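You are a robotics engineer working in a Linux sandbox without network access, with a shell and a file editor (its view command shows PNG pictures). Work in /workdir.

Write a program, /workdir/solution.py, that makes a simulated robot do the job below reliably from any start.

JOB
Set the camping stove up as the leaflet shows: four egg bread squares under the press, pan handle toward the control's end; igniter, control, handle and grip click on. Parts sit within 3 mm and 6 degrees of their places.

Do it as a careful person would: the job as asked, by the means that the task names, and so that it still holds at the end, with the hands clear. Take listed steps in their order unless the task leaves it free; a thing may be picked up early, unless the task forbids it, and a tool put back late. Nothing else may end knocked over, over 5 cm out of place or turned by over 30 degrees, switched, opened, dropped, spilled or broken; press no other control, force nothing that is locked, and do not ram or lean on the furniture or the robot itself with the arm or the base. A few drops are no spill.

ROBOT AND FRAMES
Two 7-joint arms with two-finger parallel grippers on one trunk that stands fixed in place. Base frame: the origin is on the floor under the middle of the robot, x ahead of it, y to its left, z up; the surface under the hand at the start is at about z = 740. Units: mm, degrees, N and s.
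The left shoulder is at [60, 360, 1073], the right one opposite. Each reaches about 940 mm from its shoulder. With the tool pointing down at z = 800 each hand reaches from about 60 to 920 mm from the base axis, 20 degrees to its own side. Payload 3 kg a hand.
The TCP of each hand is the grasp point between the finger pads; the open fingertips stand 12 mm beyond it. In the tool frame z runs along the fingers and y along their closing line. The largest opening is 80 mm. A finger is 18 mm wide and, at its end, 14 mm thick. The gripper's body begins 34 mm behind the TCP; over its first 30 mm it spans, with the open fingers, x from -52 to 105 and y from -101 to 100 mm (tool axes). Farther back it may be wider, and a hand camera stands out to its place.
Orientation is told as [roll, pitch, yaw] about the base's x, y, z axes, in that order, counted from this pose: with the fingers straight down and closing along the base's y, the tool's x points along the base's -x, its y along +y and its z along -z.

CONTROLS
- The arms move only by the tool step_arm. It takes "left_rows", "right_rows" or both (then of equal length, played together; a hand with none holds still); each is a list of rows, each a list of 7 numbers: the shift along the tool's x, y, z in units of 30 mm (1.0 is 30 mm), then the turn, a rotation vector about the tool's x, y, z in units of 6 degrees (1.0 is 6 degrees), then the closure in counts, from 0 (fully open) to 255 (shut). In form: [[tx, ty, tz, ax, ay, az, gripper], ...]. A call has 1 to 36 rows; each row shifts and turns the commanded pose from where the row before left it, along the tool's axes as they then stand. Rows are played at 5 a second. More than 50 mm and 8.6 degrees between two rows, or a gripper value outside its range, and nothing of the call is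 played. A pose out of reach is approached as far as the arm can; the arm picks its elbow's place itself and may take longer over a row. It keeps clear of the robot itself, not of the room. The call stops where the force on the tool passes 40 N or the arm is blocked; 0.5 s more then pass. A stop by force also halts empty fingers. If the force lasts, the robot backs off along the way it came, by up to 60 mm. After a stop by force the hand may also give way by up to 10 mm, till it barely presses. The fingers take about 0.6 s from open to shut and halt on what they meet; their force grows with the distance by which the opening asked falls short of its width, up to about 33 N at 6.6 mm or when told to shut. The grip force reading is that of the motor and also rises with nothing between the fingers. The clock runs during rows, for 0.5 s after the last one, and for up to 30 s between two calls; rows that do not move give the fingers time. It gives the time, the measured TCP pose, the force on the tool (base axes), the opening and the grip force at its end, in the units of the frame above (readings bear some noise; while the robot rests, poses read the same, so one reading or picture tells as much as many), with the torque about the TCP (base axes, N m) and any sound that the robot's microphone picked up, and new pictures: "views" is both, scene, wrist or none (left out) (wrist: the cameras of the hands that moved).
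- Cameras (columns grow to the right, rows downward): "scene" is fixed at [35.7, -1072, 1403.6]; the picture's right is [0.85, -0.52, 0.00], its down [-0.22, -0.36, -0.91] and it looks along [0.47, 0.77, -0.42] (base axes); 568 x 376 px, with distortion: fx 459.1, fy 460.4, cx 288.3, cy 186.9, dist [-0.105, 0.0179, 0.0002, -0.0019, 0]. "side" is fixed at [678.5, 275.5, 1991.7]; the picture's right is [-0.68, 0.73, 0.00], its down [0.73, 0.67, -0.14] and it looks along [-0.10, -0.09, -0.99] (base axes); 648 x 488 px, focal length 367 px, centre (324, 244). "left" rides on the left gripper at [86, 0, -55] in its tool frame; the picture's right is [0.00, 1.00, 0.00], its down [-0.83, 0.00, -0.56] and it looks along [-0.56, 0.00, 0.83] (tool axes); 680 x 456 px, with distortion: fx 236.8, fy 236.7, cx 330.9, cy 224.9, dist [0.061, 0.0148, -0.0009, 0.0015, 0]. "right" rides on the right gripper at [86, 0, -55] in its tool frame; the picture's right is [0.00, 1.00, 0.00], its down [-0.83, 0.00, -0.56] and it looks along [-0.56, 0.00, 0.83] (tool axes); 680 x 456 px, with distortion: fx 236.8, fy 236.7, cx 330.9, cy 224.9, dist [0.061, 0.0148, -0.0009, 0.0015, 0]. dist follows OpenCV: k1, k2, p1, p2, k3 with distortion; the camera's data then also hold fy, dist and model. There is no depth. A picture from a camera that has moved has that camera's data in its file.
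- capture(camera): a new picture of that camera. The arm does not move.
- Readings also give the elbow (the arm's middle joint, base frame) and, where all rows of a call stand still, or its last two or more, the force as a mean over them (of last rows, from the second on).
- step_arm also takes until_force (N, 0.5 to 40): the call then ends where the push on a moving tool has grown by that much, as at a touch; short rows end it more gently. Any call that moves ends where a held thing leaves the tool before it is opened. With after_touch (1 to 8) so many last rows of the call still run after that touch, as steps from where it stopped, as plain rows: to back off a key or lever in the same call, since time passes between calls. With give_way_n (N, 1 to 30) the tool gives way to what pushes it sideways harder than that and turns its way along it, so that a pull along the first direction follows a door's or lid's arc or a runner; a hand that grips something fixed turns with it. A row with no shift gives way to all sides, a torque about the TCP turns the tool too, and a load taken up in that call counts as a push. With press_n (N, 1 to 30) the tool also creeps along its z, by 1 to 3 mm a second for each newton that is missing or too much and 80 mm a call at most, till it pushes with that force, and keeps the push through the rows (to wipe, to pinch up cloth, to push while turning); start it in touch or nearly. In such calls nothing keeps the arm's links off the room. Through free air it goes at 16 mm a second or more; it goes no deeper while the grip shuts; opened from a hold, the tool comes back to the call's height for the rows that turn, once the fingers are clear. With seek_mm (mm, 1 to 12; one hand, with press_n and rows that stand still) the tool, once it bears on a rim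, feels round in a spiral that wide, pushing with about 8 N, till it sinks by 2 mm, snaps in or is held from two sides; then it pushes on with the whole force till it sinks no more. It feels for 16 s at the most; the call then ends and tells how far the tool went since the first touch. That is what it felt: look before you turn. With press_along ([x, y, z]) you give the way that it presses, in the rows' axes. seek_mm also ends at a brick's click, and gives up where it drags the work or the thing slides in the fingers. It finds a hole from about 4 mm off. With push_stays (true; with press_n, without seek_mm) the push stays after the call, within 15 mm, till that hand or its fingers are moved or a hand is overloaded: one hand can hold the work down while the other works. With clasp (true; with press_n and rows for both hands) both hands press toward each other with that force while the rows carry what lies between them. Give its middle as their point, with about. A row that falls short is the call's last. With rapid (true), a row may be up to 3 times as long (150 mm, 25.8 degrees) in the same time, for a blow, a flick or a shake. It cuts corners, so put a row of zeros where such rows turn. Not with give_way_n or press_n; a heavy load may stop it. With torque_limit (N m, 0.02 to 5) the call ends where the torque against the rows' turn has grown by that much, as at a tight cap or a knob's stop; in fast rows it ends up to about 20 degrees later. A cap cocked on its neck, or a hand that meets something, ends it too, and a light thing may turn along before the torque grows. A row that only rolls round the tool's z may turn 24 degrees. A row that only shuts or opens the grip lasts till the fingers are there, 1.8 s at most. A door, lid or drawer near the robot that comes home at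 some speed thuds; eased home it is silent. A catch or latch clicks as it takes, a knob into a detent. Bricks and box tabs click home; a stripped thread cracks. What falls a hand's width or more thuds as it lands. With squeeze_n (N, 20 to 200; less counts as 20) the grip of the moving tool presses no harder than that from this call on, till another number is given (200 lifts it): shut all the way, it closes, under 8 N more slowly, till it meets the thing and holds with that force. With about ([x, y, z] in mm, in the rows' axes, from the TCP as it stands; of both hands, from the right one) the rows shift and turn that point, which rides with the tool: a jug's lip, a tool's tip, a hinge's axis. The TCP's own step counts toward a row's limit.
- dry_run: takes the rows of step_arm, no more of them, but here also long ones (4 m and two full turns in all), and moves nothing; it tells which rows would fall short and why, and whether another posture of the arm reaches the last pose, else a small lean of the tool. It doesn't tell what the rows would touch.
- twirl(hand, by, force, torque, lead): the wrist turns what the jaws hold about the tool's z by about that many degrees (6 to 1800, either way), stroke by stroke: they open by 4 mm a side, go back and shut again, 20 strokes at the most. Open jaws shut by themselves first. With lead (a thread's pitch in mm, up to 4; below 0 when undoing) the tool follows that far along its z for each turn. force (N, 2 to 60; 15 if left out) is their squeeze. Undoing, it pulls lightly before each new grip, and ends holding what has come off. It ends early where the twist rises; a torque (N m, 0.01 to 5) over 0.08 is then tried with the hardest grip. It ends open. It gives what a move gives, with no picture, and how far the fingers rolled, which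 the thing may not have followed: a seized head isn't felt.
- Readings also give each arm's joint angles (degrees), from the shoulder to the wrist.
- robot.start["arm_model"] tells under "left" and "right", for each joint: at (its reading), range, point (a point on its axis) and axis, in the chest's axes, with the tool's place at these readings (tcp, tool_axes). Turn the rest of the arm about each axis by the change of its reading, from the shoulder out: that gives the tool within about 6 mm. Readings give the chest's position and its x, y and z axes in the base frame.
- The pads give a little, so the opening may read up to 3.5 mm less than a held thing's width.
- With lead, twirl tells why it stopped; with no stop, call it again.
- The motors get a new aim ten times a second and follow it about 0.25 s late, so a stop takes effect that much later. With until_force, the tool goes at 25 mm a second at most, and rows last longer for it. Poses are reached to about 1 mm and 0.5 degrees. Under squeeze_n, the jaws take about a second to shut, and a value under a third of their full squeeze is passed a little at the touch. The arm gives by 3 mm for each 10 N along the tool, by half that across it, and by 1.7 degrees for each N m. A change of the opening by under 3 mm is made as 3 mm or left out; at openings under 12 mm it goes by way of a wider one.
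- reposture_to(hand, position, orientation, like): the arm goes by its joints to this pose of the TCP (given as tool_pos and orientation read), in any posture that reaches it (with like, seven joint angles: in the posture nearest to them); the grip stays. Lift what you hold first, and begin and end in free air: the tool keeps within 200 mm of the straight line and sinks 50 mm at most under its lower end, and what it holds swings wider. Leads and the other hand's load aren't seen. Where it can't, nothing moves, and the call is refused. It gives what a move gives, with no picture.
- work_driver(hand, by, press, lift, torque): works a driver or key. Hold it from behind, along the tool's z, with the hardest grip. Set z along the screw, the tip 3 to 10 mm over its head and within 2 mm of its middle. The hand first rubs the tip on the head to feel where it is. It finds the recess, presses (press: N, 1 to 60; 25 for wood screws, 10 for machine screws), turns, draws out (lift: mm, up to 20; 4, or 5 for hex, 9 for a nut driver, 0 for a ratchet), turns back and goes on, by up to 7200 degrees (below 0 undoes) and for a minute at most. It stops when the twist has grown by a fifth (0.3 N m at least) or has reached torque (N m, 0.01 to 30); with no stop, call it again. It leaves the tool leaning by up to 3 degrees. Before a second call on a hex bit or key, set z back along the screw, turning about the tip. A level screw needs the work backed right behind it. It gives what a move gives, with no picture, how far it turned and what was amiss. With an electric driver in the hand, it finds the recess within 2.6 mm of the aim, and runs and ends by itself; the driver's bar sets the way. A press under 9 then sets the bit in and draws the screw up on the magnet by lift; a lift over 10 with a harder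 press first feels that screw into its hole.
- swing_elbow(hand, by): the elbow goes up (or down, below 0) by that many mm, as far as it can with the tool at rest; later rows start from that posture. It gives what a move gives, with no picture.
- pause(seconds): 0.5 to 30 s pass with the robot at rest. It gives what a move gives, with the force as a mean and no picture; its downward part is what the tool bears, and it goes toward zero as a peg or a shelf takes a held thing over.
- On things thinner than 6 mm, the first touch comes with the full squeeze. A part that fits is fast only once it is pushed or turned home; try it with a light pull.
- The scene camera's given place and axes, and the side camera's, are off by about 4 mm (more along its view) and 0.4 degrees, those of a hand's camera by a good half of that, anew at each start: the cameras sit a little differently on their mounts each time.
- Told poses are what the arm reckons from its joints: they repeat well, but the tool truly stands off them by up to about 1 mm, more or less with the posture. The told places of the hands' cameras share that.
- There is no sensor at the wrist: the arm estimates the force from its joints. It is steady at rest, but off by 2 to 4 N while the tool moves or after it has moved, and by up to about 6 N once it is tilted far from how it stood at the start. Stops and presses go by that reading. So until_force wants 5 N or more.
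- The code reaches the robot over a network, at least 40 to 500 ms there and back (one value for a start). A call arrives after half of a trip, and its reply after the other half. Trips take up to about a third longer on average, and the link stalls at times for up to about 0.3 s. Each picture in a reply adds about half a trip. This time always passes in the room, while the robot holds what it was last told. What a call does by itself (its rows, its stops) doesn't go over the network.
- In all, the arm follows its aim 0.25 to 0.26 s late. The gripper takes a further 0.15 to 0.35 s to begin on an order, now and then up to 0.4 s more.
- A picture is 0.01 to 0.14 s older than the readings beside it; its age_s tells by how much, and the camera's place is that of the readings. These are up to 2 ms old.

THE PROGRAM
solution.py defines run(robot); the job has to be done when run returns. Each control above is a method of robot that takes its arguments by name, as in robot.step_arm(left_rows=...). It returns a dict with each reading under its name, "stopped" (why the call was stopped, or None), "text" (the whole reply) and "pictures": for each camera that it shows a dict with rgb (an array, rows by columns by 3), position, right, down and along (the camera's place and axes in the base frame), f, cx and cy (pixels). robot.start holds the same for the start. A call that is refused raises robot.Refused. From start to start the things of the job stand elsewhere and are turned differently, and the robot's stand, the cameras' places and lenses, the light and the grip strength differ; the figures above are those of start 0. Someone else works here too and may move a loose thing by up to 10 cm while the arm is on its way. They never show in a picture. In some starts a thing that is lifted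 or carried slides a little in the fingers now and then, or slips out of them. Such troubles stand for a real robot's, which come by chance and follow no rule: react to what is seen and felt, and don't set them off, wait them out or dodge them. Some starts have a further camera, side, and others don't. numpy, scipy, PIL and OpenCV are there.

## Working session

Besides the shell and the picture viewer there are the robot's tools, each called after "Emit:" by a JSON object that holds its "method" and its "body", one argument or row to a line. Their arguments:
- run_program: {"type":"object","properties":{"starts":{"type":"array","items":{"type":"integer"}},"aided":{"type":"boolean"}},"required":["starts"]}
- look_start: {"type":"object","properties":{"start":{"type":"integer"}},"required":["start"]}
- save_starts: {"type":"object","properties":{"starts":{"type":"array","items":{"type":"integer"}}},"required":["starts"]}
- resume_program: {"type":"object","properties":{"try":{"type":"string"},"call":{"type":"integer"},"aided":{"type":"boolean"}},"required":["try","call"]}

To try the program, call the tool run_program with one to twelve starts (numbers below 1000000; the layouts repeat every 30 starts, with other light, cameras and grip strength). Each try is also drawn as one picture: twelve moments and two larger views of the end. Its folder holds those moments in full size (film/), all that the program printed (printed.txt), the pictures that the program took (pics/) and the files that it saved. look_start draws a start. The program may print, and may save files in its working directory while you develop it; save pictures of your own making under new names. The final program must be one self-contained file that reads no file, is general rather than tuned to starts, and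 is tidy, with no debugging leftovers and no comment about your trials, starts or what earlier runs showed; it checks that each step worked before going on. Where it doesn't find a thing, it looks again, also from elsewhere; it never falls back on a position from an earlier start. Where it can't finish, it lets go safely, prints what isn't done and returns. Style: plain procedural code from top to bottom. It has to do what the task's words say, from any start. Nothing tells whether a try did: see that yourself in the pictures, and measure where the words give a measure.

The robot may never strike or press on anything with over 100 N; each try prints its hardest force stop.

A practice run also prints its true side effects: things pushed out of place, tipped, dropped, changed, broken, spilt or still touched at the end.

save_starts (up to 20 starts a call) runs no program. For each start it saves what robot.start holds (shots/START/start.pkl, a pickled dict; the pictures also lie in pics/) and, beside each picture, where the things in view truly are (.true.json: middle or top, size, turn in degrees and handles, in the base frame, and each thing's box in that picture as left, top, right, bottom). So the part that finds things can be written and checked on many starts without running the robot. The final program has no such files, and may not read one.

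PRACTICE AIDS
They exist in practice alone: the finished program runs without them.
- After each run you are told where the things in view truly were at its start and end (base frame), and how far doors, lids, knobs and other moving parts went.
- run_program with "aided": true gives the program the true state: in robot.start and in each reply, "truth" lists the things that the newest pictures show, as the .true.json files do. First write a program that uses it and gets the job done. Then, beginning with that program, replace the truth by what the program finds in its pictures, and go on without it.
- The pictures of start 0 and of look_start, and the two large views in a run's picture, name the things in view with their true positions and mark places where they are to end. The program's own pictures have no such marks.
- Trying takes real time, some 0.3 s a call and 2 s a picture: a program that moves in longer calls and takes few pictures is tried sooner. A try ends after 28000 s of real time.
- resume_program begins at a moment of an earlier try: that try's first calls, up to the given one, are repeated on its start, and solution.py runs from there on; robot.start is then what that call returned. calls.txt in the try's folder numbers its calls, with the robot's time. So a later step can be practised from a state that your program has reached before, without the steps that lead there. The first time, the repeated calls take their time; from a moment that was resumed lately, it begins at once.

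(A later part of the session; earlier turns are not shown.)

```bash
cd /workdir && wc -l src/*.py && cat src/a_shapes.py
```

```text
  212 src/a_shapes.py
  209 src/b_look.py
  215 src/c_find.py
  263 src/d_arm.py
  197 src/e_plan.py
  186 src/f_survey.py
  163 src/g_job.py
  283 src/h_main.py
 1728 total
"""Sets up the camping stove as its leaflet shows.

The hand cameras find the parts by colour and measure them by their edges. Each grip
and each path is checked against a height map of the table before the arm moves, and
each part is measured again once it is in its place. Units: mm, degrees, N.
"""
import itertools

import cv2
import numpy as np
from numpy.linalg import inv as inverse
from scipy.spatial.transform import Rotation

SIDE = {'left': 1, 'right': -1}
DOWN = np.diag([-1.0, 1.0, -1.0])
UP = np.array([0.0, 0.0, 1.0])
LENS = np.array([86.0, 0.0, -55.0])
TABLE = 740.0

# All that the program has learnt about the robot and the room.
W = {}


# ---------------------------------------------------------------- poses

def vec(*values):
    return np.array(values, float)


def unit(v):
    return v / (np.linalg.norm(v, axis=-1, keepdims=True) + 1e-9)


def turn(rotvec):
    return Rotation.from_rotvec(np.radians(np.asarray(rotvec, float))).as_matrix()


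def spin(angle):
    return turn([0, 0, angle])


def wrap(angle, period=360.0):
    return (angle + period / 2) % period - period / 2


def pose(p=(0, 0, 0), R=np.eye(3)):
    T = np.eye(4)
    T[:3, :3], T[:3, 3] = R, p
    return T


def flat(x, y, z, yaw=0.0):
    return pose((x, y, z), spin(yaw))


def moved(T, shift):
    return pose(T[:3, 3] + shift, T[:3, :3])


def carry(T, points):
    return points @ T[:3, :3].T + T[:3, 3]


def heading(v):
    return np.degrees(np.arctan2(v[1], v[0]))


def tilt(T):
    return np.degrees(np.arccos(np.clip(T[2, 2], -1, 1)))


def apart(A, B):
    return np.linalg.norm(A[:2, 3] - B[:2, 3])


def attitude(yaw=0.0, pitch=0.0, roll=0.0):
    """Tool axes. The camera looks toward yaw, and a positive pitch lifts it."""
    return spin(yaw) @ turn([roll, pitch, 0]) @ DOWN


# ---------------------------------------------------------------- shapes of the parts

def block(a, b, r, z0, z1, x=0.0, y=0.0, yaw=0.0, wall=np.inf, flare=0.0, bead=0.0, tone=None, edges='t'):
    """A prism with half sizes a and b and corner radius r, narrower by flare at its foot.

    edges names the outlines that show well: top, bottom, inner top, inner underside and sides.
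    bead is the radius to which the top edges are rounded; they then show only against what lies behind.
    """
    return dict(a=a, b=b, r=r, z0=z0, z1=z1, at=flat(x, y, 0, yaw), wall=wall, flare=flare, bead=bead,
                tone=tone, edges=edges)


def disc(r, z0, z1, **more):
    return block(r, r, r, z0, z1, **more)


def radial(r0, r1, width, z0, z1, yaw, **more):
    x, y, _ = spin(yaw) @ vec((r0 + r1) / 2, 0, 0)
    return block((r1 - r0) / 2, width / 2, 0.5, z0, z1, x, y, yaw, **more)


DIAGONALS = (45, 135, 225, 315)
SHAPES = {
    'stove': [block(117.9, 87.6, 1, 54, 57.5, tone='grey'), block(120, 90, 5, 0, 54, edges=''),
              disc(49.1, 57.5, 62, x=-30), disc(7.9, 62, 74.3, x=-30, tone='brass', edges='ts'),
              disc(3.3, 58, 69.5, x=88, y=-55, edges='ts'), disc(3, 62, 74, x=-30, y=-40, edges=''),
              block(5, 8, 1, 20, 34, x=60, y=97, edges='')],
    'pan': [block(79.3, 79.3, 16, 0, 27, wall=2.3, flare=4, bead=0.9, edges='ti'),
            block(75, 75, 10, 0, 3.6, tone='dark', edges=''),
            block(16.5, 11, 0.5, 19.5, 23, x=96.5, tone='grey'), disc(3.3, 23, 33, x=100, edges='')],
    'bowl': [disc(80, 0, 15, wall=3, flare=2.4), disc(77, 0, 2.8, wall=24.6, tone='grey', edges='i')],
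    'press': [block(66, 66, 10, 0, 5.3, tone='grey'), disc(11.3, 5.3, 21, edges='ts'), disc(3.3, 21, 34, edges='')],
    'stand': [disc(73.6, 0, 5.4, wall=6.8, tone='dark', edges='tbiu')]
    + [radial(35, 73, 4.7, 36, 47, a, tone='dark', edges='tb') for a in DIAGONALS]
    + [radial(65, 73, 4.7, 6, 36, a, edges='') for a in DIAGONALS],
    'bread': [block(24.1, 24.1, 6, 0, 17.4, tone='yellow')],
    'grip': [disc(17, 20.5, 24, tone='red'), disc(15.1, 24, 26, flare=-1.9), disc(11.7, 0, 20.5, edges='bs')],
    'ring': [disc(28, 0, 11.2, wall=10.7, tone='brass', edges='tis')],
    'cover': [disc(27.9, 5.3, 14, bead=1.6, tone='dark', edges='tbs'), disc(16, 0, 5.3, edges='')],
    'base': [disc(27, 0, 18.2, wall=18.7, tone='grey', edges='ts'), disc(16.4, 18.2, 23.2, wall=8.2, edges='ti')],
    'control': [disc(17, 0, 17.8, tone='dark', edges='tbs'), disc(15, 17.8, 20, flare=-2)],
    'handle': [disc(12, 0, 15.2, tone='grey'), block(51.5, 11, 3, 1, 13.8, x=63.5, tone='brown')],
    'igniter': [disc(7, 0, 22, wall=3.8, tone='grey', edges='tbus'), disc(5.05, 22, 24.1, flare=-1.95),
                disc(0.95, 24.1, 30, edges='s')],
}

# After how many degrees a part looks the same again; 0 for a round one.
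PERIOD = dict(stove=360, pan=360, bowl=0, press=90, stand=90, bread=90, grip=0, ring=0, cover=0,
              base=0, control=0, handle=360, igniter=0)

# How the parts rest that can lie on their side.
LYING = dict(igniter=pose((-12, 0, 7), turn([0, 90, 0])), grip=pose((-16, 0, 11.4), turn([0, 76, 0])))


def kind(name):
    return name.split()[0]


def beyond(s, q):
    """How far points in a prism's own axes lie outside its top outline."""
    dx, dy = np.abs(q[..., 0]) - s['a'] + s['r'], np.abs(q[..., 1]) - s['b'] + s['r']
    return np.hypot(np.maximum(dx, 0), np.maximum(dy, 0)) + np.minimum(np.maximum(dx, dy), 0) - s['r']


def inside(name, points, skin=0.0):
    """Which points in the part's frame lie within skin of its material."""
    hit = np.zeros(points.shape[:-1], bool)
    for s in SHAPES[kind(name)]:
        q = carry(inverse(s['at']), points)
        d = beyond(s, q) + s['flare'] * (s['z1'] - q[..., 2]) / (s['z1'] - s['z0'])
        top = s['z1'] - s['bead'] + skin
        hit |= (d < skin) & (d > -s['wall'] - skin) & (q[..., 2] > s['z0'] - skin) & (q[..., 2] < top)
    return hit


def loop(s, z, inset, step):
    """Points and tangents round a prism, inset from its top outline."""
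    r = max(s['r'] - inset, 0.1)
    a, b = s['a'] - s['r'], s['b'] - s['r']
    points, tangents = [], []
    for k, (u, v) in enumerate([(a, b), (b, a)] * 2):
        length = 2 * v + np.pi * r / 2
        n = max(round(length / step), 1)
        t = (np.arange(n) + 0.5) * length / n
        angle = np.maximum(t - 2 * v, 0) / r
        R = s['at'][:3, :3] @ spin(90 * k)
        points.append(np.c_[u + r * np.cos(angle), np.minimum(t - v, v) + r * np.sin(angle), 0 * t + z] @ R.T)
        tangents.append(np.c_[-np.sin(angle), np.cos(angle), 0 * t] @ R.T)
    return np.vstack(points) + s['at'][:3, 3], np.vstack(tangents)


def radius(name):
    return max(np.linalg.norm(s['at'][:2, 3]) + np.hypot(s['a'] - s['r'], s['b'] - s['r']) + s['r']
               for s in SHAPES[kind(name)])


def height(name):
    return max(s['z1'] for s in SHAPES[kind(name)])


def outline(name, eye):
    """Points and tangents on the part's edges, in its frame, as seen from eye."""
    step = 1.5 + radius(name) / 22
    lines = []
    for s in SHAPES[kind(name)]:
        for edge, z, inset, bead in (('t', s['z1'], 0, s['bead']), ('b', s['z0'], s['flare'], 0),
                                     ('i', s['z1'], s['wall'], -s['bead']), ('u', s['z0'], s['wall'], 0)):
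            if edge in s['edges']:
                points, tangents = loop(s, z - abs(bead), inset + bead, step)
                across = unit(np.cross(tangents, eye - points))
                sharp = np.sign(bead) * across[:, 2] > -0.2
                lines.append(((points + bead * across)[sharp], tangents[sharp]))
        towards = eye - s['at'][:3, 3]
        if 's' in s['edges'] and np.hypot(*towards[:2]) > 1.5 * s['r']:
            z = np.arange(s['z0'] + 1.5, s['z1'] - 1, min(step, 2.5))
            for side in (-1, 1):
                angle = heading(towards) + side * np.degrees(np.arccos(s['r'] / np.hypot(*towards[:2])))
                slant = UP + spin(angle) @ vec(s['flare'] / (s['z1'] - s['z0']), 0, 0)
                top = s['at'][:3, 3] + spin(angle) @ vec(s['r'], 0, s['z1'])
                lines.append((top + (z - s['z1'])[:, None] * slant, np.tile(slant, (len(z), 1))))
    return np.vstack([p for p, _ in lines]), np.vstack([t for _, t in lines])


def hull(name, step=4.0):
    """Points all over the part's outside, in its frame."""
    points = []
    for s in SHAPES[kind(name)]:
        for f in np.linspace(0, 1, int((s['z1'] - s['z0']) / step) + 2):
            points.append(loop(s, s['z1'] + f * (s['z0'] - s['z1']), f * s['flare'], step)[0])
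    return np.vstack(points)
```

```bash
cd /workdir && cat src/d_arm.py
```

```text
# ---------------------------------------------------------------- reach and clearance

UPPER_ARM, FOREARM, ELBOW_KINK, WRIST_OFFSET, TOOL_LENGTH = 326.6, 392.8, np.radians(12.1), 88.0, 206.9
LEVELS = vec(0, 2.5, 5, 7.5, 12.5, 20, 32.5, 50, 65, 80)

# Balls that hold the hand (tool x, y, z, radius), and the radii of those along the arm.
HAND_BALLS = np.array([(0, y, -64, 40) for y in (-72, -36, 0, 36, 72)]
                      + [(-34, 0, -62, 26), (92, 0, -60, 26), (55, 0, -82, 24), (0, -18, -10, 26), (0, 18, -10, 26)]
                      + [(0, 0, -135, 50), (0, 0, -175, 50), (60, 0, -140, 32)], float)
ARM_RADII = vec(50, 65, 65, 65, 65, 65, 80)


def dot(a, b):
    return (a * b).sum(-1, keepdims=True)


def spread(T, points):
    """The points under each of the poses T."""
    return points @ T[:, :3, :3].transpose(0, 2, 1) + T[:, None, :3, 3]


def posture(hand, T):
    """For tool poses, elbow up: the margin to the arm's limits, the last joint's angle and balls along the arm."""
    shoulder, z = W['shoulder'][hand], T[:, :3, 2]
    hub = T[:, :3, 3] - TOOL_LENGTH * z
    axis = unit(unit((hub - shoulder) * [1, 1, 0]) - 0.6 * UP)
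    for _ in range(10):
        outward = unit(axis - dot(axis, z) * z)
        wrist = hub - WRIST_OFFSET * outward
        span = np.linalg.norm(wrist - shoulder, axis=1, keepdims=True)
        level = unit((wrist - shoulder) * [1, 1, 0])
        bend = np.arccos(np.clip((FOREARM ** 2 + span ** 2 - UPPER_ARM ** 2) / (2 * FOREARM * span), -1, 1))
        slope = np.arcsin((wrist - shoulder)[:, 2:] / span) - bend
        axis = unit(axis + np.cos(slope - ELBOW_KINK) * level + np.sin(slope - ELBOW_KINK) * UP)
    forearm = FOREARM * (np.cos(slope) * level + np.sin(slope) * UP)
    hinge = unit(np.cross(axis, z))
    twist, flex = (np.degrees(np.arccos(np.clip(c, -1, 1))) for c in (dot(hinge, np.cross(UP, level)), dot(axis, z)))
    roll = SIDE[hand] * np.degrees(np.arctan2(-dot(outward, T[:, :3, 1]), -dot(outward, T[:, :3, 0])))
    roll = wrap(roll + 45) - 45
    margin = np.hstack([UPPER_ARM + FOREARM - 2 - span, span - 230, 110 - twist, flex - 16, 160 - flex,
                        158 - abs(roll + 45)]).min(1)
    links = [hub - 20 * z, wrist - 60 * hinge, wrist + 60 * hinge] + [wrist - f * forearm for f in (0.2, 0.45, 0.7, 1)]
    return margin, roll[:, 0], np.stack(links, 1)


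def arm_balls(hand, T):
    centres = np.concatenate([spread(T, HAND_BALLS[:, :3]), posture(hand, T)[2]], 1)
    return centres, np.r_[HAND_BALLS[:, 3], ARM_RADII]


def arms_apart(hand, T, other):
    """How far the arm at each of the poses T stays from the other arm, whose tool is at other."""
    (mine, radii), (others, _) = arm_balls(hand, T), arm_balls(partner(hand), other[None])
    return (np.linalg.norm(mine[:, :, None] - others[0], axis=-1) - radii[:, None] - radii).min((1, 2))


def box_skin(box, step):
    axes = [np.linspace(lo, hi, int(np.ceil((hi - lo) / step)) + 1) for lo, hi in box]
    points = np.array(list(itertools.product(*axes)))
    return points[((points == points.min(0)) | (points == points.max(0))).any(1) & (points[:, 2] > points[:, 2].min())]


def body_points():
    shell = box_skin(((-20, 20), (-102, 102), (-106, -34)), 10)
    shell[:, 0] *= 1 + 0.6 * ramp(shell[:, 2], -34, -75)
    shell = shell[(shell[:, 2] > -62) | (np.abs(shell[:, 1]) > 95) | (shell[:, 2] < -95)]
    wrist = [loop(disc(45, 0, 0), z, 0, 18)[0] for z in (-110, -135, -160, -185)]
    return np.vstack([shell, *wrist, box_skin(((-52, -28), (-13, 13), (-84, -43)), 10),
                      box_skin(((75, 109), (-12, 12), (-80, -48)), 10),
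                      box_skin(((28, 75), (-8, 8), (-90, -72)), 18), box_skin(((45, 90), (-25, 25), (-170, -118)), 26)])


def finger_points(narrow, wide):
    """Points on the space that the fingers sweep between two openings."""
    one = np.vstack([box_skin((x, (narrow / 2 + y[0], wide / 2 + y[1]), z), 6 if z[1] > 0 else 11)
                     for x, y, z in FINGER_BOXES])
    return np.vstack([one, one * [1, -1, 1]])


BODY = body_points()


def obstacles(things, skip=()):
    """The height map of the room and the things, widened by each of LEVELS."""
    top = W['room']
    for name, T in things.items():
        if name not in skip:
            top = np.maximum(top, relief(name, T))
    maps = [top]
    for k in range(1, len(LEVELS)):
        maps.append(cv2.dilate(top, brush(LEVELS[k])) if LEVELS[k] < 25
                    else cv2.dilate(maps[-1], brush(LEVELS[k] - LEVELS[k - 1])))
    return np.dstack(maps)


def clearance(heights, points, depth=7, upward=1):
    """How far points stay from the obstacles; upward scales what a gap above a surface counts."""
    above = upward * (points[..., 2:].astype(np.float32) - heights[(*cell_of(points), slice(depth))])
    return np.maximum(above, np.float32([-1e9, *LEVELS[:depth - 1]])).min(-1)


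def rooms(hand, T, heights, fingers):
    """For each tool pose: the margins of the joints, the arm's links, the hand's body and the fingers."""
    result = np.full((len(T), 4), -1.0)
    result[:, 0], _, links = posture(hand, T)
    result[:, 1] = (clearance(heights, links, len(LEVELS)) - ARM_RADII).min(1)
    for part in np.array_split(np.flatnonzero((result[:, :2] >= 0).all(1)), len(T) // 200 + 1):
        result[part, 2] = clearance(heights, spread(T[part], BODY)).min(1)
        result[part, 3] = clearance(heights, spread(T[part], fingers), 6, 3).min(1)
    return result


# ---------------------------------------------------------------- moving

def partner(hand):
    return 'left' if hand == 'right' else 'right'


def tool(hand):
    angles = W['last'][hand + '_orientation']
    return pose(W['last'][hand + '_tool_pos'], Rotation.from_euler('xyz', angles, degrees=True).as_matrix() @ DOWN)


def opening(hand):
    return W['last'][hand + '_finger_gap']


def state_of(hand, T):
    """A tool pose as position, lean and yaw, with the yaw wound the way that the last joint allows."""
    axis = np.cross(-UP, T[:3, 2])
    lean = unit(axis) * np.degrees(np.arctan2(np.linalg.norm(axis), -T[2, 2]))
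    yaw = heading((turn(-lean) @ T[:3, :3] @ DOWN)[:, 0])
    near = SIDE[hand] * posture(hand, T[None])[1][0] + heading(T[:3, 3] - W['shoulder'][hand])
    return np.r_[T[:3, 3], lean[:2], near + wrap(yaw - near)]


def poses_of(states):
    T = np.tile(np.eye(4), (len(states), 1, 1))
    T[:, :3, :3] = turn(np.c_[states[:, 3:5], 0 * states[:, 5]]) @ turn(states[:, 5:] * UP) @ DOWN
    T[:, :3, 3] = states[:, :3]
    return T


def between(states, pace):
    """Evenly spaced states through the given ones, one for each row."""
    steps = [states[0][None]]
    for a, b in zip(states, states[1:]):
        n = int(np.ceil(max(np.linalg.norm((b - a)[:3]) / pace, np.linalg.norm((b - a)[3:]) / 7.5)))
        steps.append(np.linspace(a, b, n + 1)[1:])
    return np.vstack(steps)


def command(control, **arguments):
    try:
        W['last'] = W['last'] | dict(heard=None) | getattr(W['robot'], control)(**arguments)
    except W['robot'].Refused as refusal:
        raise RuntimeError(f'{control} was refused: {refusal}')


def send(hand, rows, **options):
    """Plays rows and returns why the arm stopped, if it did."""
    for k in range(0, len(rows), 36):
        batch = [[*map(float, row), W['closure'][hand]] for row in rows[k:k + 36]]
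        command('step_arm', **{hand + '_rows': batch}, **options)
        W['clicked'] |= 'snap' in str(W['last'].get('heard'))
        if W['last']['stopped']:
            return W['last']['stopped']
    return None


def follow(hand, states, pace=28, **options):
    states = between([state_of(hand, tool(hand)), *states], pace)
    T = poses_of(states)
    steps = inverse(T[:-1]) @ T[1:]
    if not len(steps):
        return None
    turns = Rotation.from_matrix(steps[:, :3, :3]).as_rotvec(degrees=True)
    stop = send(hand, np.vstack([np.c_[steps[:, :3, 3] / 30, turns / 6], np.zeros(6)]), **options)
    if stop and 'left the tool' in stop:
        # A soft or sliding part sets this stop off too, so the camera has the last word.
        if W['load']:
            check_load(look(hand))
        reached = np.argmin(np.linalg.norm(states - state_of(hand, tool(hand)), axis=1))
        return follow(hand, states[min(reached + 1, len(states) - 1):], 1.1 * pace, **options)
    if stop and 'until_force' not in options:
        raise RuntimeError(f'the {hand} arm was stopped: {stop}')
    return stop


def move(hand, *stops, pace=28, **options):
    """Moves the tool in straight lines through the given poses."""
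    return follow(hand, [state_of(hand, T) for T in stops], pace, **options)


def rest(hand, rows=1, **options):
    return send(hand, np.zeros((rows, 6)), **options)


def set_gap(hand, gap):
    W['closure'][hand] = int(round(255 * (1 - min(gap, 80) / 80)))
    rest(hand)


def lift_elbow(hand):
    """Leaning the tool swings the elbow aside, out of the space that was found free for it."""
    if np.linalg.norm(W['last'][hand + '_elbow'] - posture(hand, tool(hand)[None])[2][0, -1]) > 35:
        command('swing_elbow', hand=hand, by=100)


def routes(hand, start, end):
    """Ways from one state to another, the plainest first: up, across and down."""
    middle = (start + end) / 2
    home = vec(560, 140 * SIDE[hand], 0, 0, 0, 0)
    low, high = sorted((start[2], end[2]))
    for z in np.r_[min(high, max(low, 1010)) + vec(0, 30, 70, 120, 180), low + vec(70, 0)]:
        a, b = (np.r_[s[:2], z, s[3:]] for s in (start, end))
        yield [a, b]
        for pull in (0, 0.5, 1):
            spot = np.r_[middle[:2] + pull * (home - middle)[:2], z, 0, 0]
            yield [a, np.r_[spot, middle[5]], b]
            yield [a, np.r_[spot, start[5]], np.r_[spot, end[5]], b]


def travel(hand, target, load=None):
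    """Takes the tool to target along a way that is free for the arm, the hand and the points load."""
    start, end = state_of(hand, tool(hand)), state_of(hand, target)
    heights, fingers = obstacles(W['things']), finger_points(opening(hand), opening(hand))
    best, best_room = None, 0
    for way in routes(hand, start, end):
        T = poses_of(between(way, 15))
        joints, links, body, tips = rooms(hand, T, heights, fingers).T
        gaps = arms_apart(hand, poses_of(between([start, *way, end], 15)), tool(partner(hand)))
        room = min(body.min(), tips.min(), gaps.min() + max(10 - gaps[0], 0),
                   99 if load is None else clearance(heights, spread(T, load)).min())
        if joints.min() > -2 and links.min() >= 0 and room > best_room:
            best, best_room = way, room
        if best_room >= 20:
            break
    if best_room < 5:
        raise RuntimeError(f'there is no free way for the {hand} hand')
    states = between([start, *best, end], 27)[1:]
    for part in np.array_split(states, len(states) // 14 + 1):
        follow(hand, part)
        lift_elbow(hand)


def parking(hand):
    return pose((400, 370 * SIDE[hand], 1150), attitude())


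def park(hand):
    if np.linalg.norm(tool(hand) - parking(hand)) > 20:
        travel(hand, parking(hand))


def get_ready(hand, gap):
    park(partner(hand))
    set_gap(hand, gap)


def look(hand):
    command('capture', camera=hand)
    return make_view(W['last']['pictures'][hand], hand, tool(hand), opening(hand))
```

```bash
cd /workdir && cat src/e_plan.py
```

```text
# ---------------------------------------------------------------- choosing grips

# The jaws' opening on each part. The soft bread is held by this opening, the rest by force.
WIDTH = dict(igniter=13, control=33, bowl=3, base=53, ring=55, cover=55, stand=5, pan=3, handle=22, bread=48.6,
             press=22, grip=33)
CLICKS = ('igniter', 'control', 'handle', 'grip')
PITCHES = (0, 5, 10, 15, 20, 30, 38, -10, -17, -28)
# The ways to hold a lying part: x and z of the point between the pads, yaw, opening and further pitches.
LYING_HOLDS = dict(igniter=[(2.8, 0, 0, 13, (42,)), (2.8, 0, 180, 13, ()), (0, 0, 90, 26, ()), (0, 0, 270, 26, ())],
                   grip=[(4, 17, 0, 33, (47,)), (4, 17, 180, 33, ()), (-3, 17, 90, 27, ()), (-3, 17, 270, 27, ())])
OPEN_BY, LOOSE_BY = 17, 6
DETOUR = 12.0


def pinch(x, y, z, yaw, pitch, roll, gap, floor=0.0):
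    """The tool's pose with the pads' middle at the point, or as much higher as the open fingers need."""
    R = attitude(yaw, pitch, roll)
    depth = np.abs(R[2]) @ [9, (gap + OPEN_BY) / 2 + 14.4, 9]
    return pose(vec(x, y, max(z, floor + depth + 2)) - 3 * R[:, 2], R)


def holds(name):
    """The ways to hold an upright part: the point between the pads, yaw, roll, opening and a price.

    Those with a price of 5 or more serve only to fetch it.
    """
    gap = WIDTH[name]
    if name == 'bowl':
        return [(0, 78.5 * side, 13, 0, -9 * side, gap, 0) for side in (-1, 1)]
    if name == 'pan':
        return [(*(spin(yaw) @ vec(0, 78 * side, 17)), yaw, -9 * side, gap, 0)
                for yaw in (0, 90, 180, 270) for side in (-1, 1) if (spin(yaw) @ vec(0, side, 0))[0] < 0.5]
    if name == 'stand':
        return [(r, r, 42, yaw, 0, gap, r - 38.5 > 0) for r in (38, 45) for yaw in (45, 225)]
    if name == 'handle':
        return [(x, 0, 11, yaw, roll, gap, 5 * (x > 0) + abs(roll) / 2) for yaw in (0, 180)
                for x in (0, 35, 65, 95) for roll in ((0, -12, 12) if x else (0,))]
    if name == 'bread':
        return ([(x, 0, 15.5, 0, roll, gap, abs(x) / 5 + abs(roll)) for x in (0, -11, 11) for roll in (0, -8, 8)]
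                + [(0, 0, 15.5, yaw, 0, 62, 10) for yaw in (39, 45, 51)])
    z = dict(grip=19, ring=11).get(name, 12)
    return [(0, 0, z, yaw, roll, gap, abs(roll)) for yaw in range(0, dict(control=360, press=90).get(name, 1), 15)
            for roll in ((0, -9, 9) if name in ('base', 'control', 'grip') else (0,))]


def grips(name):
    """All grips of a part: the tool's pose in the part's frame as it takes it and as it then holds it."""
    found = []
    for (x, y, z, yaw, roll, gap, price), pitch in itertools.product(holds(name), PITCHES):
        hold = pinch(x, y, z, yaw, pitch, roll, gap, dict(press=5.3).get(name, 0))
        fits = price < 5 and abs(pitch) <= (20 if name in CLICKS + ('bread',) else 38)
        price += (pitch / 14) ** 2 * (1.5 if pitch < 0 else 1)
        found.append(dict(take=hold, hold=hold, gap=gap, fits=fits, price=price))
    # The closing jaws swing a lying part into line; a steep slant serves to stand it up.
    for (x, z, yaw, gap, steep), swing in itertools.product(LYING_HOLDS.get(name, ()), (0, -20, 20)):
        for pitch in (0, 15, 30, -15) + (() if swing else steep):
            take, hold = (inverse(LYING[name]) @ pinch(x, 0, z, yaw + s, pitch, 0, gap, -0.7) for s in (swing, 0))
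            found.append(dict(take=take, hold=hold, gap=gap, fits=False,
                              price=(pitch / 25) ** 2 + abs(swing) / 2 + yaw % 180 / 10))
    return [grip for grip in found if not inside(name, carry(grip['take'], BODY), 4).any()]


def variants(name, T):
    """The poses in which the part would look just as it does at T."""
    step = 360 if tilt(T) > 45 or name == 'control' else PERIOD[name] or 15
    return np.array([T @ flat(0, 0, 0, yaw) for yaw in range(0, 360, step)])


def rate(name, T, tools, gaps, heights, open_by):
    """For each hand and each tool pose in the part's frame: the lowest cost at T, and the part's pose for it."""
    turned = variants(name, T)
    costs = np.empty((len(SIDE), len(tools), len(turned)))
    for (side, hand), gap in itertools.product(enumerate(SIDE), np.unique(gaps)):
        poses = (turned[None] @ tools[gaps == gap, None]).reshape(-1, 4, 4)
        joints, links, body, tips = rooms(hand, poses, heights, finger_points(gap, gap + open_by)).T
        free = (joints >= 0) & (links >= 0) & (body >= 5) & (tips >= 2.5) & (poses[:, 2, 2] < -0.6)
        far = free & (SIDE[hand] * poses[:, 1, 3] < -50)
        free[far] = arms_apart(hand, poses[far] + pose(110 * UP) - np.eye(4), parking(partner(hand))) > 25
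        cost = (10 / np.clip(tips, 1, 7.5) + 30 / np.clip(body, 1, 20) + 20 / np.clip(joints + 3, 1, 40)
                + 6 / np.clip(links + 3, 1, 20) + np.maximum(-SIDE[hand] * poses[:, 1, 3] - 100, 0) / 50 - 3.6)
        costs[side, gaps == gap] = np.where(free, cost, np.inf).reshape(-1, len(turned))
    return costs.min(2), turned[costs.argmin(2)]


def layovers(name, things, heights):
    """Poses in which a part can be set down in the open, to be taken anew."""
    free = np.uint8(heights[..., 0] <= TABLE)
    room = np.minimum(cv2.distanceTransform(free, cv2.DIST_L2, 5) * CELL, 150)
    room = room * ((MAP[..., 0] > 400) & (MAP[..., 0] < 740) & (np.abs(MAP[..., 1]) < 380))
    room -= np.linalg.norm(MAP - vec(560, -100, 0), axis=-1) / 15
    middle = flat(-51.5 if name == 'handle' else 0, 0, 0)
    rests = [flat(0, 0, 0, yaw) @ middle for yaw in range(0, 360 if name == 'control' else max(PERIOD[name], 1), 30)]
    if tilt(things.get(name, middle)) > 45:
        rests += [flat(0, 0, 0, yaw) @ LYING[name] for yaw in range(0, 360, 30)]
    places = []
    for _ in range(3):
        i, j = np.unravel_index(np.argmax(room), room.shape)
        if room[i, j] > np.linalg.norm(carry(rests[-1], hull(name))[:, :2], axis=1).max():
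            places += [flat(MAP_X[i], MAP_Y[j], TABLE) @ rest for rest in rests]
        cv2.circle(room, (int(j), int(i)), round(130 / CELL), 0, -1)
    if name == 'igniter':
        places += [things['stove'] @ flat(x, y, 57.8) for x, y in ((85, 55), (45, -62), (-92, 60), (-92, -60))]
    return places


def fingertip(R, gap):
    """From the TCP, the lowest point of the shut fingers, or of the upper one if they are open."""
    upper = np.sign(R[2, 1] + 1e-9) * (gap / 2 + vec(0, 14.4))
    corners = np.array([(x, y, 12) for x in (-9, 9) for y in (upper if gap else (-14.4, 14.4))]) @ R.T
    return corners[corners[:, 2] < corners[:, 2].min() + 0.5].mean(0)


def brace(hand, at_tool, heights):
    """How the other hand can hold the pan down while this one is at at_tool; None if it can't."""
    leans = [attitude(yaw, pitch) for yaw in range(0, 360, 15) for pitch in (0, 10, 20, -10)]
    poses = np.array([seat('pan') @ pose(vec(-42, y, 3.6) - fingertip(R, 0), R) for R in leans for y in (-22, 22)])
    joints, links, body, tips = rooms(partner(hand), poses + pose(4 * UP) - np.eye(4), heights, finger_points(0, 0)).T
    room = np.min([arms_apart(partner(hand), poses, moved(at_tool, up * UP)) for up in (-50, 0, 50)], 0)
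    free = (joints >= 5) & (links >= 0) & (body >= 5) & (tips >= 2.5) & (room >= 12)
    return poses[np.argmax(np.where(free, np.minimum(room, 45) - 1000 * poses[:, 2, 2], -np.inf))] if free.any() else None


def plan(name, things, goal, avoid=None):
    """The next move of a part: to goal if one grip serves, else to a layover. None if no grip reaches it.

    With avoid, a map of later obstacles, it goes to a layover from which it can be fetched then.
    """
    part = kind(name)
    options = grips(part)
    taken, held, gaps, price, fits = (np.array([grip[key] for grip in options])
                                      for key in ('take', 'hold', 'gap', 'price', 'fits'))
    below = dict(cover='ring', bread='pan').get(part)
    heights = obstacles(things, [name, below if part == 'cover' and apart(things[name], goal) < 15 else None])
    take, sources = rate(part, things[name], taken, gaps, heights, OPEN_BY)
    take += price
    if not np.isfinite(take).any():
        return None
    finish, goals = rate(part, goal, held, gaps, obstacles(things, [name, below]), LOOSE_BY)
    finish[:, ~fits] = np.inf
    for side, k in np.argwhere(np.isfinite(finish)) if part == 'handle' else ():
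        if brace(list(SIDE)[side], goals[side, k] @ held[k], heights) is None:
            finish[side, k] = np.inf
    ends = [(finish, goals)] if avoid is None else []
    if avoid is not None or (take + finish).min() > DETOUR:
        heights = heights if avoid is None else np.maximum(heights, avoid)
        stops = [rate(part, T, held, gaps, heights, OPEN_BY) for T in layovers(part, things, heights)]
        onward = finish
        for _ in range(2 if stops else 0):
            values = [DETOUR + (cost + price + onward).min() for cost, _ in stops]
            onward = np.minimum(finish, np.min([cost + value for (cost, _), value in zip(stops, values)], 0))
        ends += [(cost + values[k], turned) for k, (cost, turned) in enumerate(stops)]
    totals = np.array([take + cost for cost, _ in ends])
    if not np.isfinite(totals).any():
        return None
    end, side, k = np.unravel_index(np.argmin(totals), totals.shape)
    return dict(options[k], hand=list(SIDE)[side], source=sources[side, k], target=ends[end][1][side, k],
                final=ends[end][1] is goals, cost=totals.min())


def plan_drag(name, things):
    """For a part that no grip reaches: how a fingertip on its top can draw it nearer.

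    The farther behind the part's middle the fingertip bears, the less it can tip it.
    """
    T, heights = things[name], obstacles(things, [name])
    top = relief(name, T)
    crest = top > top.max() - 2.5
    inner = cv2.erode(np.uint8(crest), brush(5)) > 0
    spots = np.dstack([MAP[..., :2], top])[inner if inner.any() else crest]
    middle = spots.mean(0)
    outside = carry(T, hull(name))
    outside = outside[outside[:, 2] > T[2, 3] + 4]
    best = dict(merit=-np.inf)
    for hand, bearing, gap in itertools.product(SIDE, (0, -25, 25, -60, 60), (0, 20, 27, 32)):
        way = -spin(bearing) @ unit((middle - vec(450, 0.7 * middle[1], 0)) * [1, 1, 0])
        shifts = np.arange(0, 91, 10)[:, None] * way
        shifts = shifts[np.cumprod(clearance(heights, outside + shifts[:, None], 4).min(1) >= 0) > 0]
        axis = np.cross(unit((middle - W['shoulder'][hand]) * [1, 1, 0]), UP)
        leans = np.array([pose(-fingertip(R, gap), R) for angle in (0, 15, 20, 24, 28, 32, 36) for yaw in range(0, 360, 8)
                          for R in [turn(axis * angle) @ attitude(yaw)]])
        fingers = finger_points(gap, gap)
        for share in (0.85, 0.7, 0.5, 0.3, 0.1):
            depth, aside = (spots - middle) @ -way, np.abs(np.cross(spots - middle, way)[:, 2])
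            poses = leans + pose(spots[np.argmin(np.abs(depth - np.quantile(depth, share)) + 0.3 * aside)]) - np.eye(4)
            poses = poses[posture(hand, poses)[0] >= 0]
            points = carry(inverse(T), spread(poses, fingers))
            poses = poses[~(inside(name, points, 2) & (points @ T[2, :3] < middle[2] - T[2, 3] - 2)).any(1)]
            strokes = np.zeros(len(poses), int)
            for k, shift in enumerate(shifts):
                going = np.flatnonzero(strokes == k)
                joints, links, body, tips = rooms(hand, poses[going] + pose(shift) - np.eye(4), heights, fingers).T
                strokes[going[(joints >= 0) & (links >= 0) & (body >= 4) & (tips >= 2.5)]] += 1
            merit = strokes + 16 * share + 5 * poses[:, 2, 2] ** 2 - abs(bearing) / 20 - gap / 20
            for k in np.flatnonzero(strokes > 2):
                if merit[k] > best['merit']:
                    best = dict(merit=merit[k], hand=hand, gap=gap, start=poses[k], shift=shifts[strokes[k] - 1])
    return best if 'hand' in best else None
```

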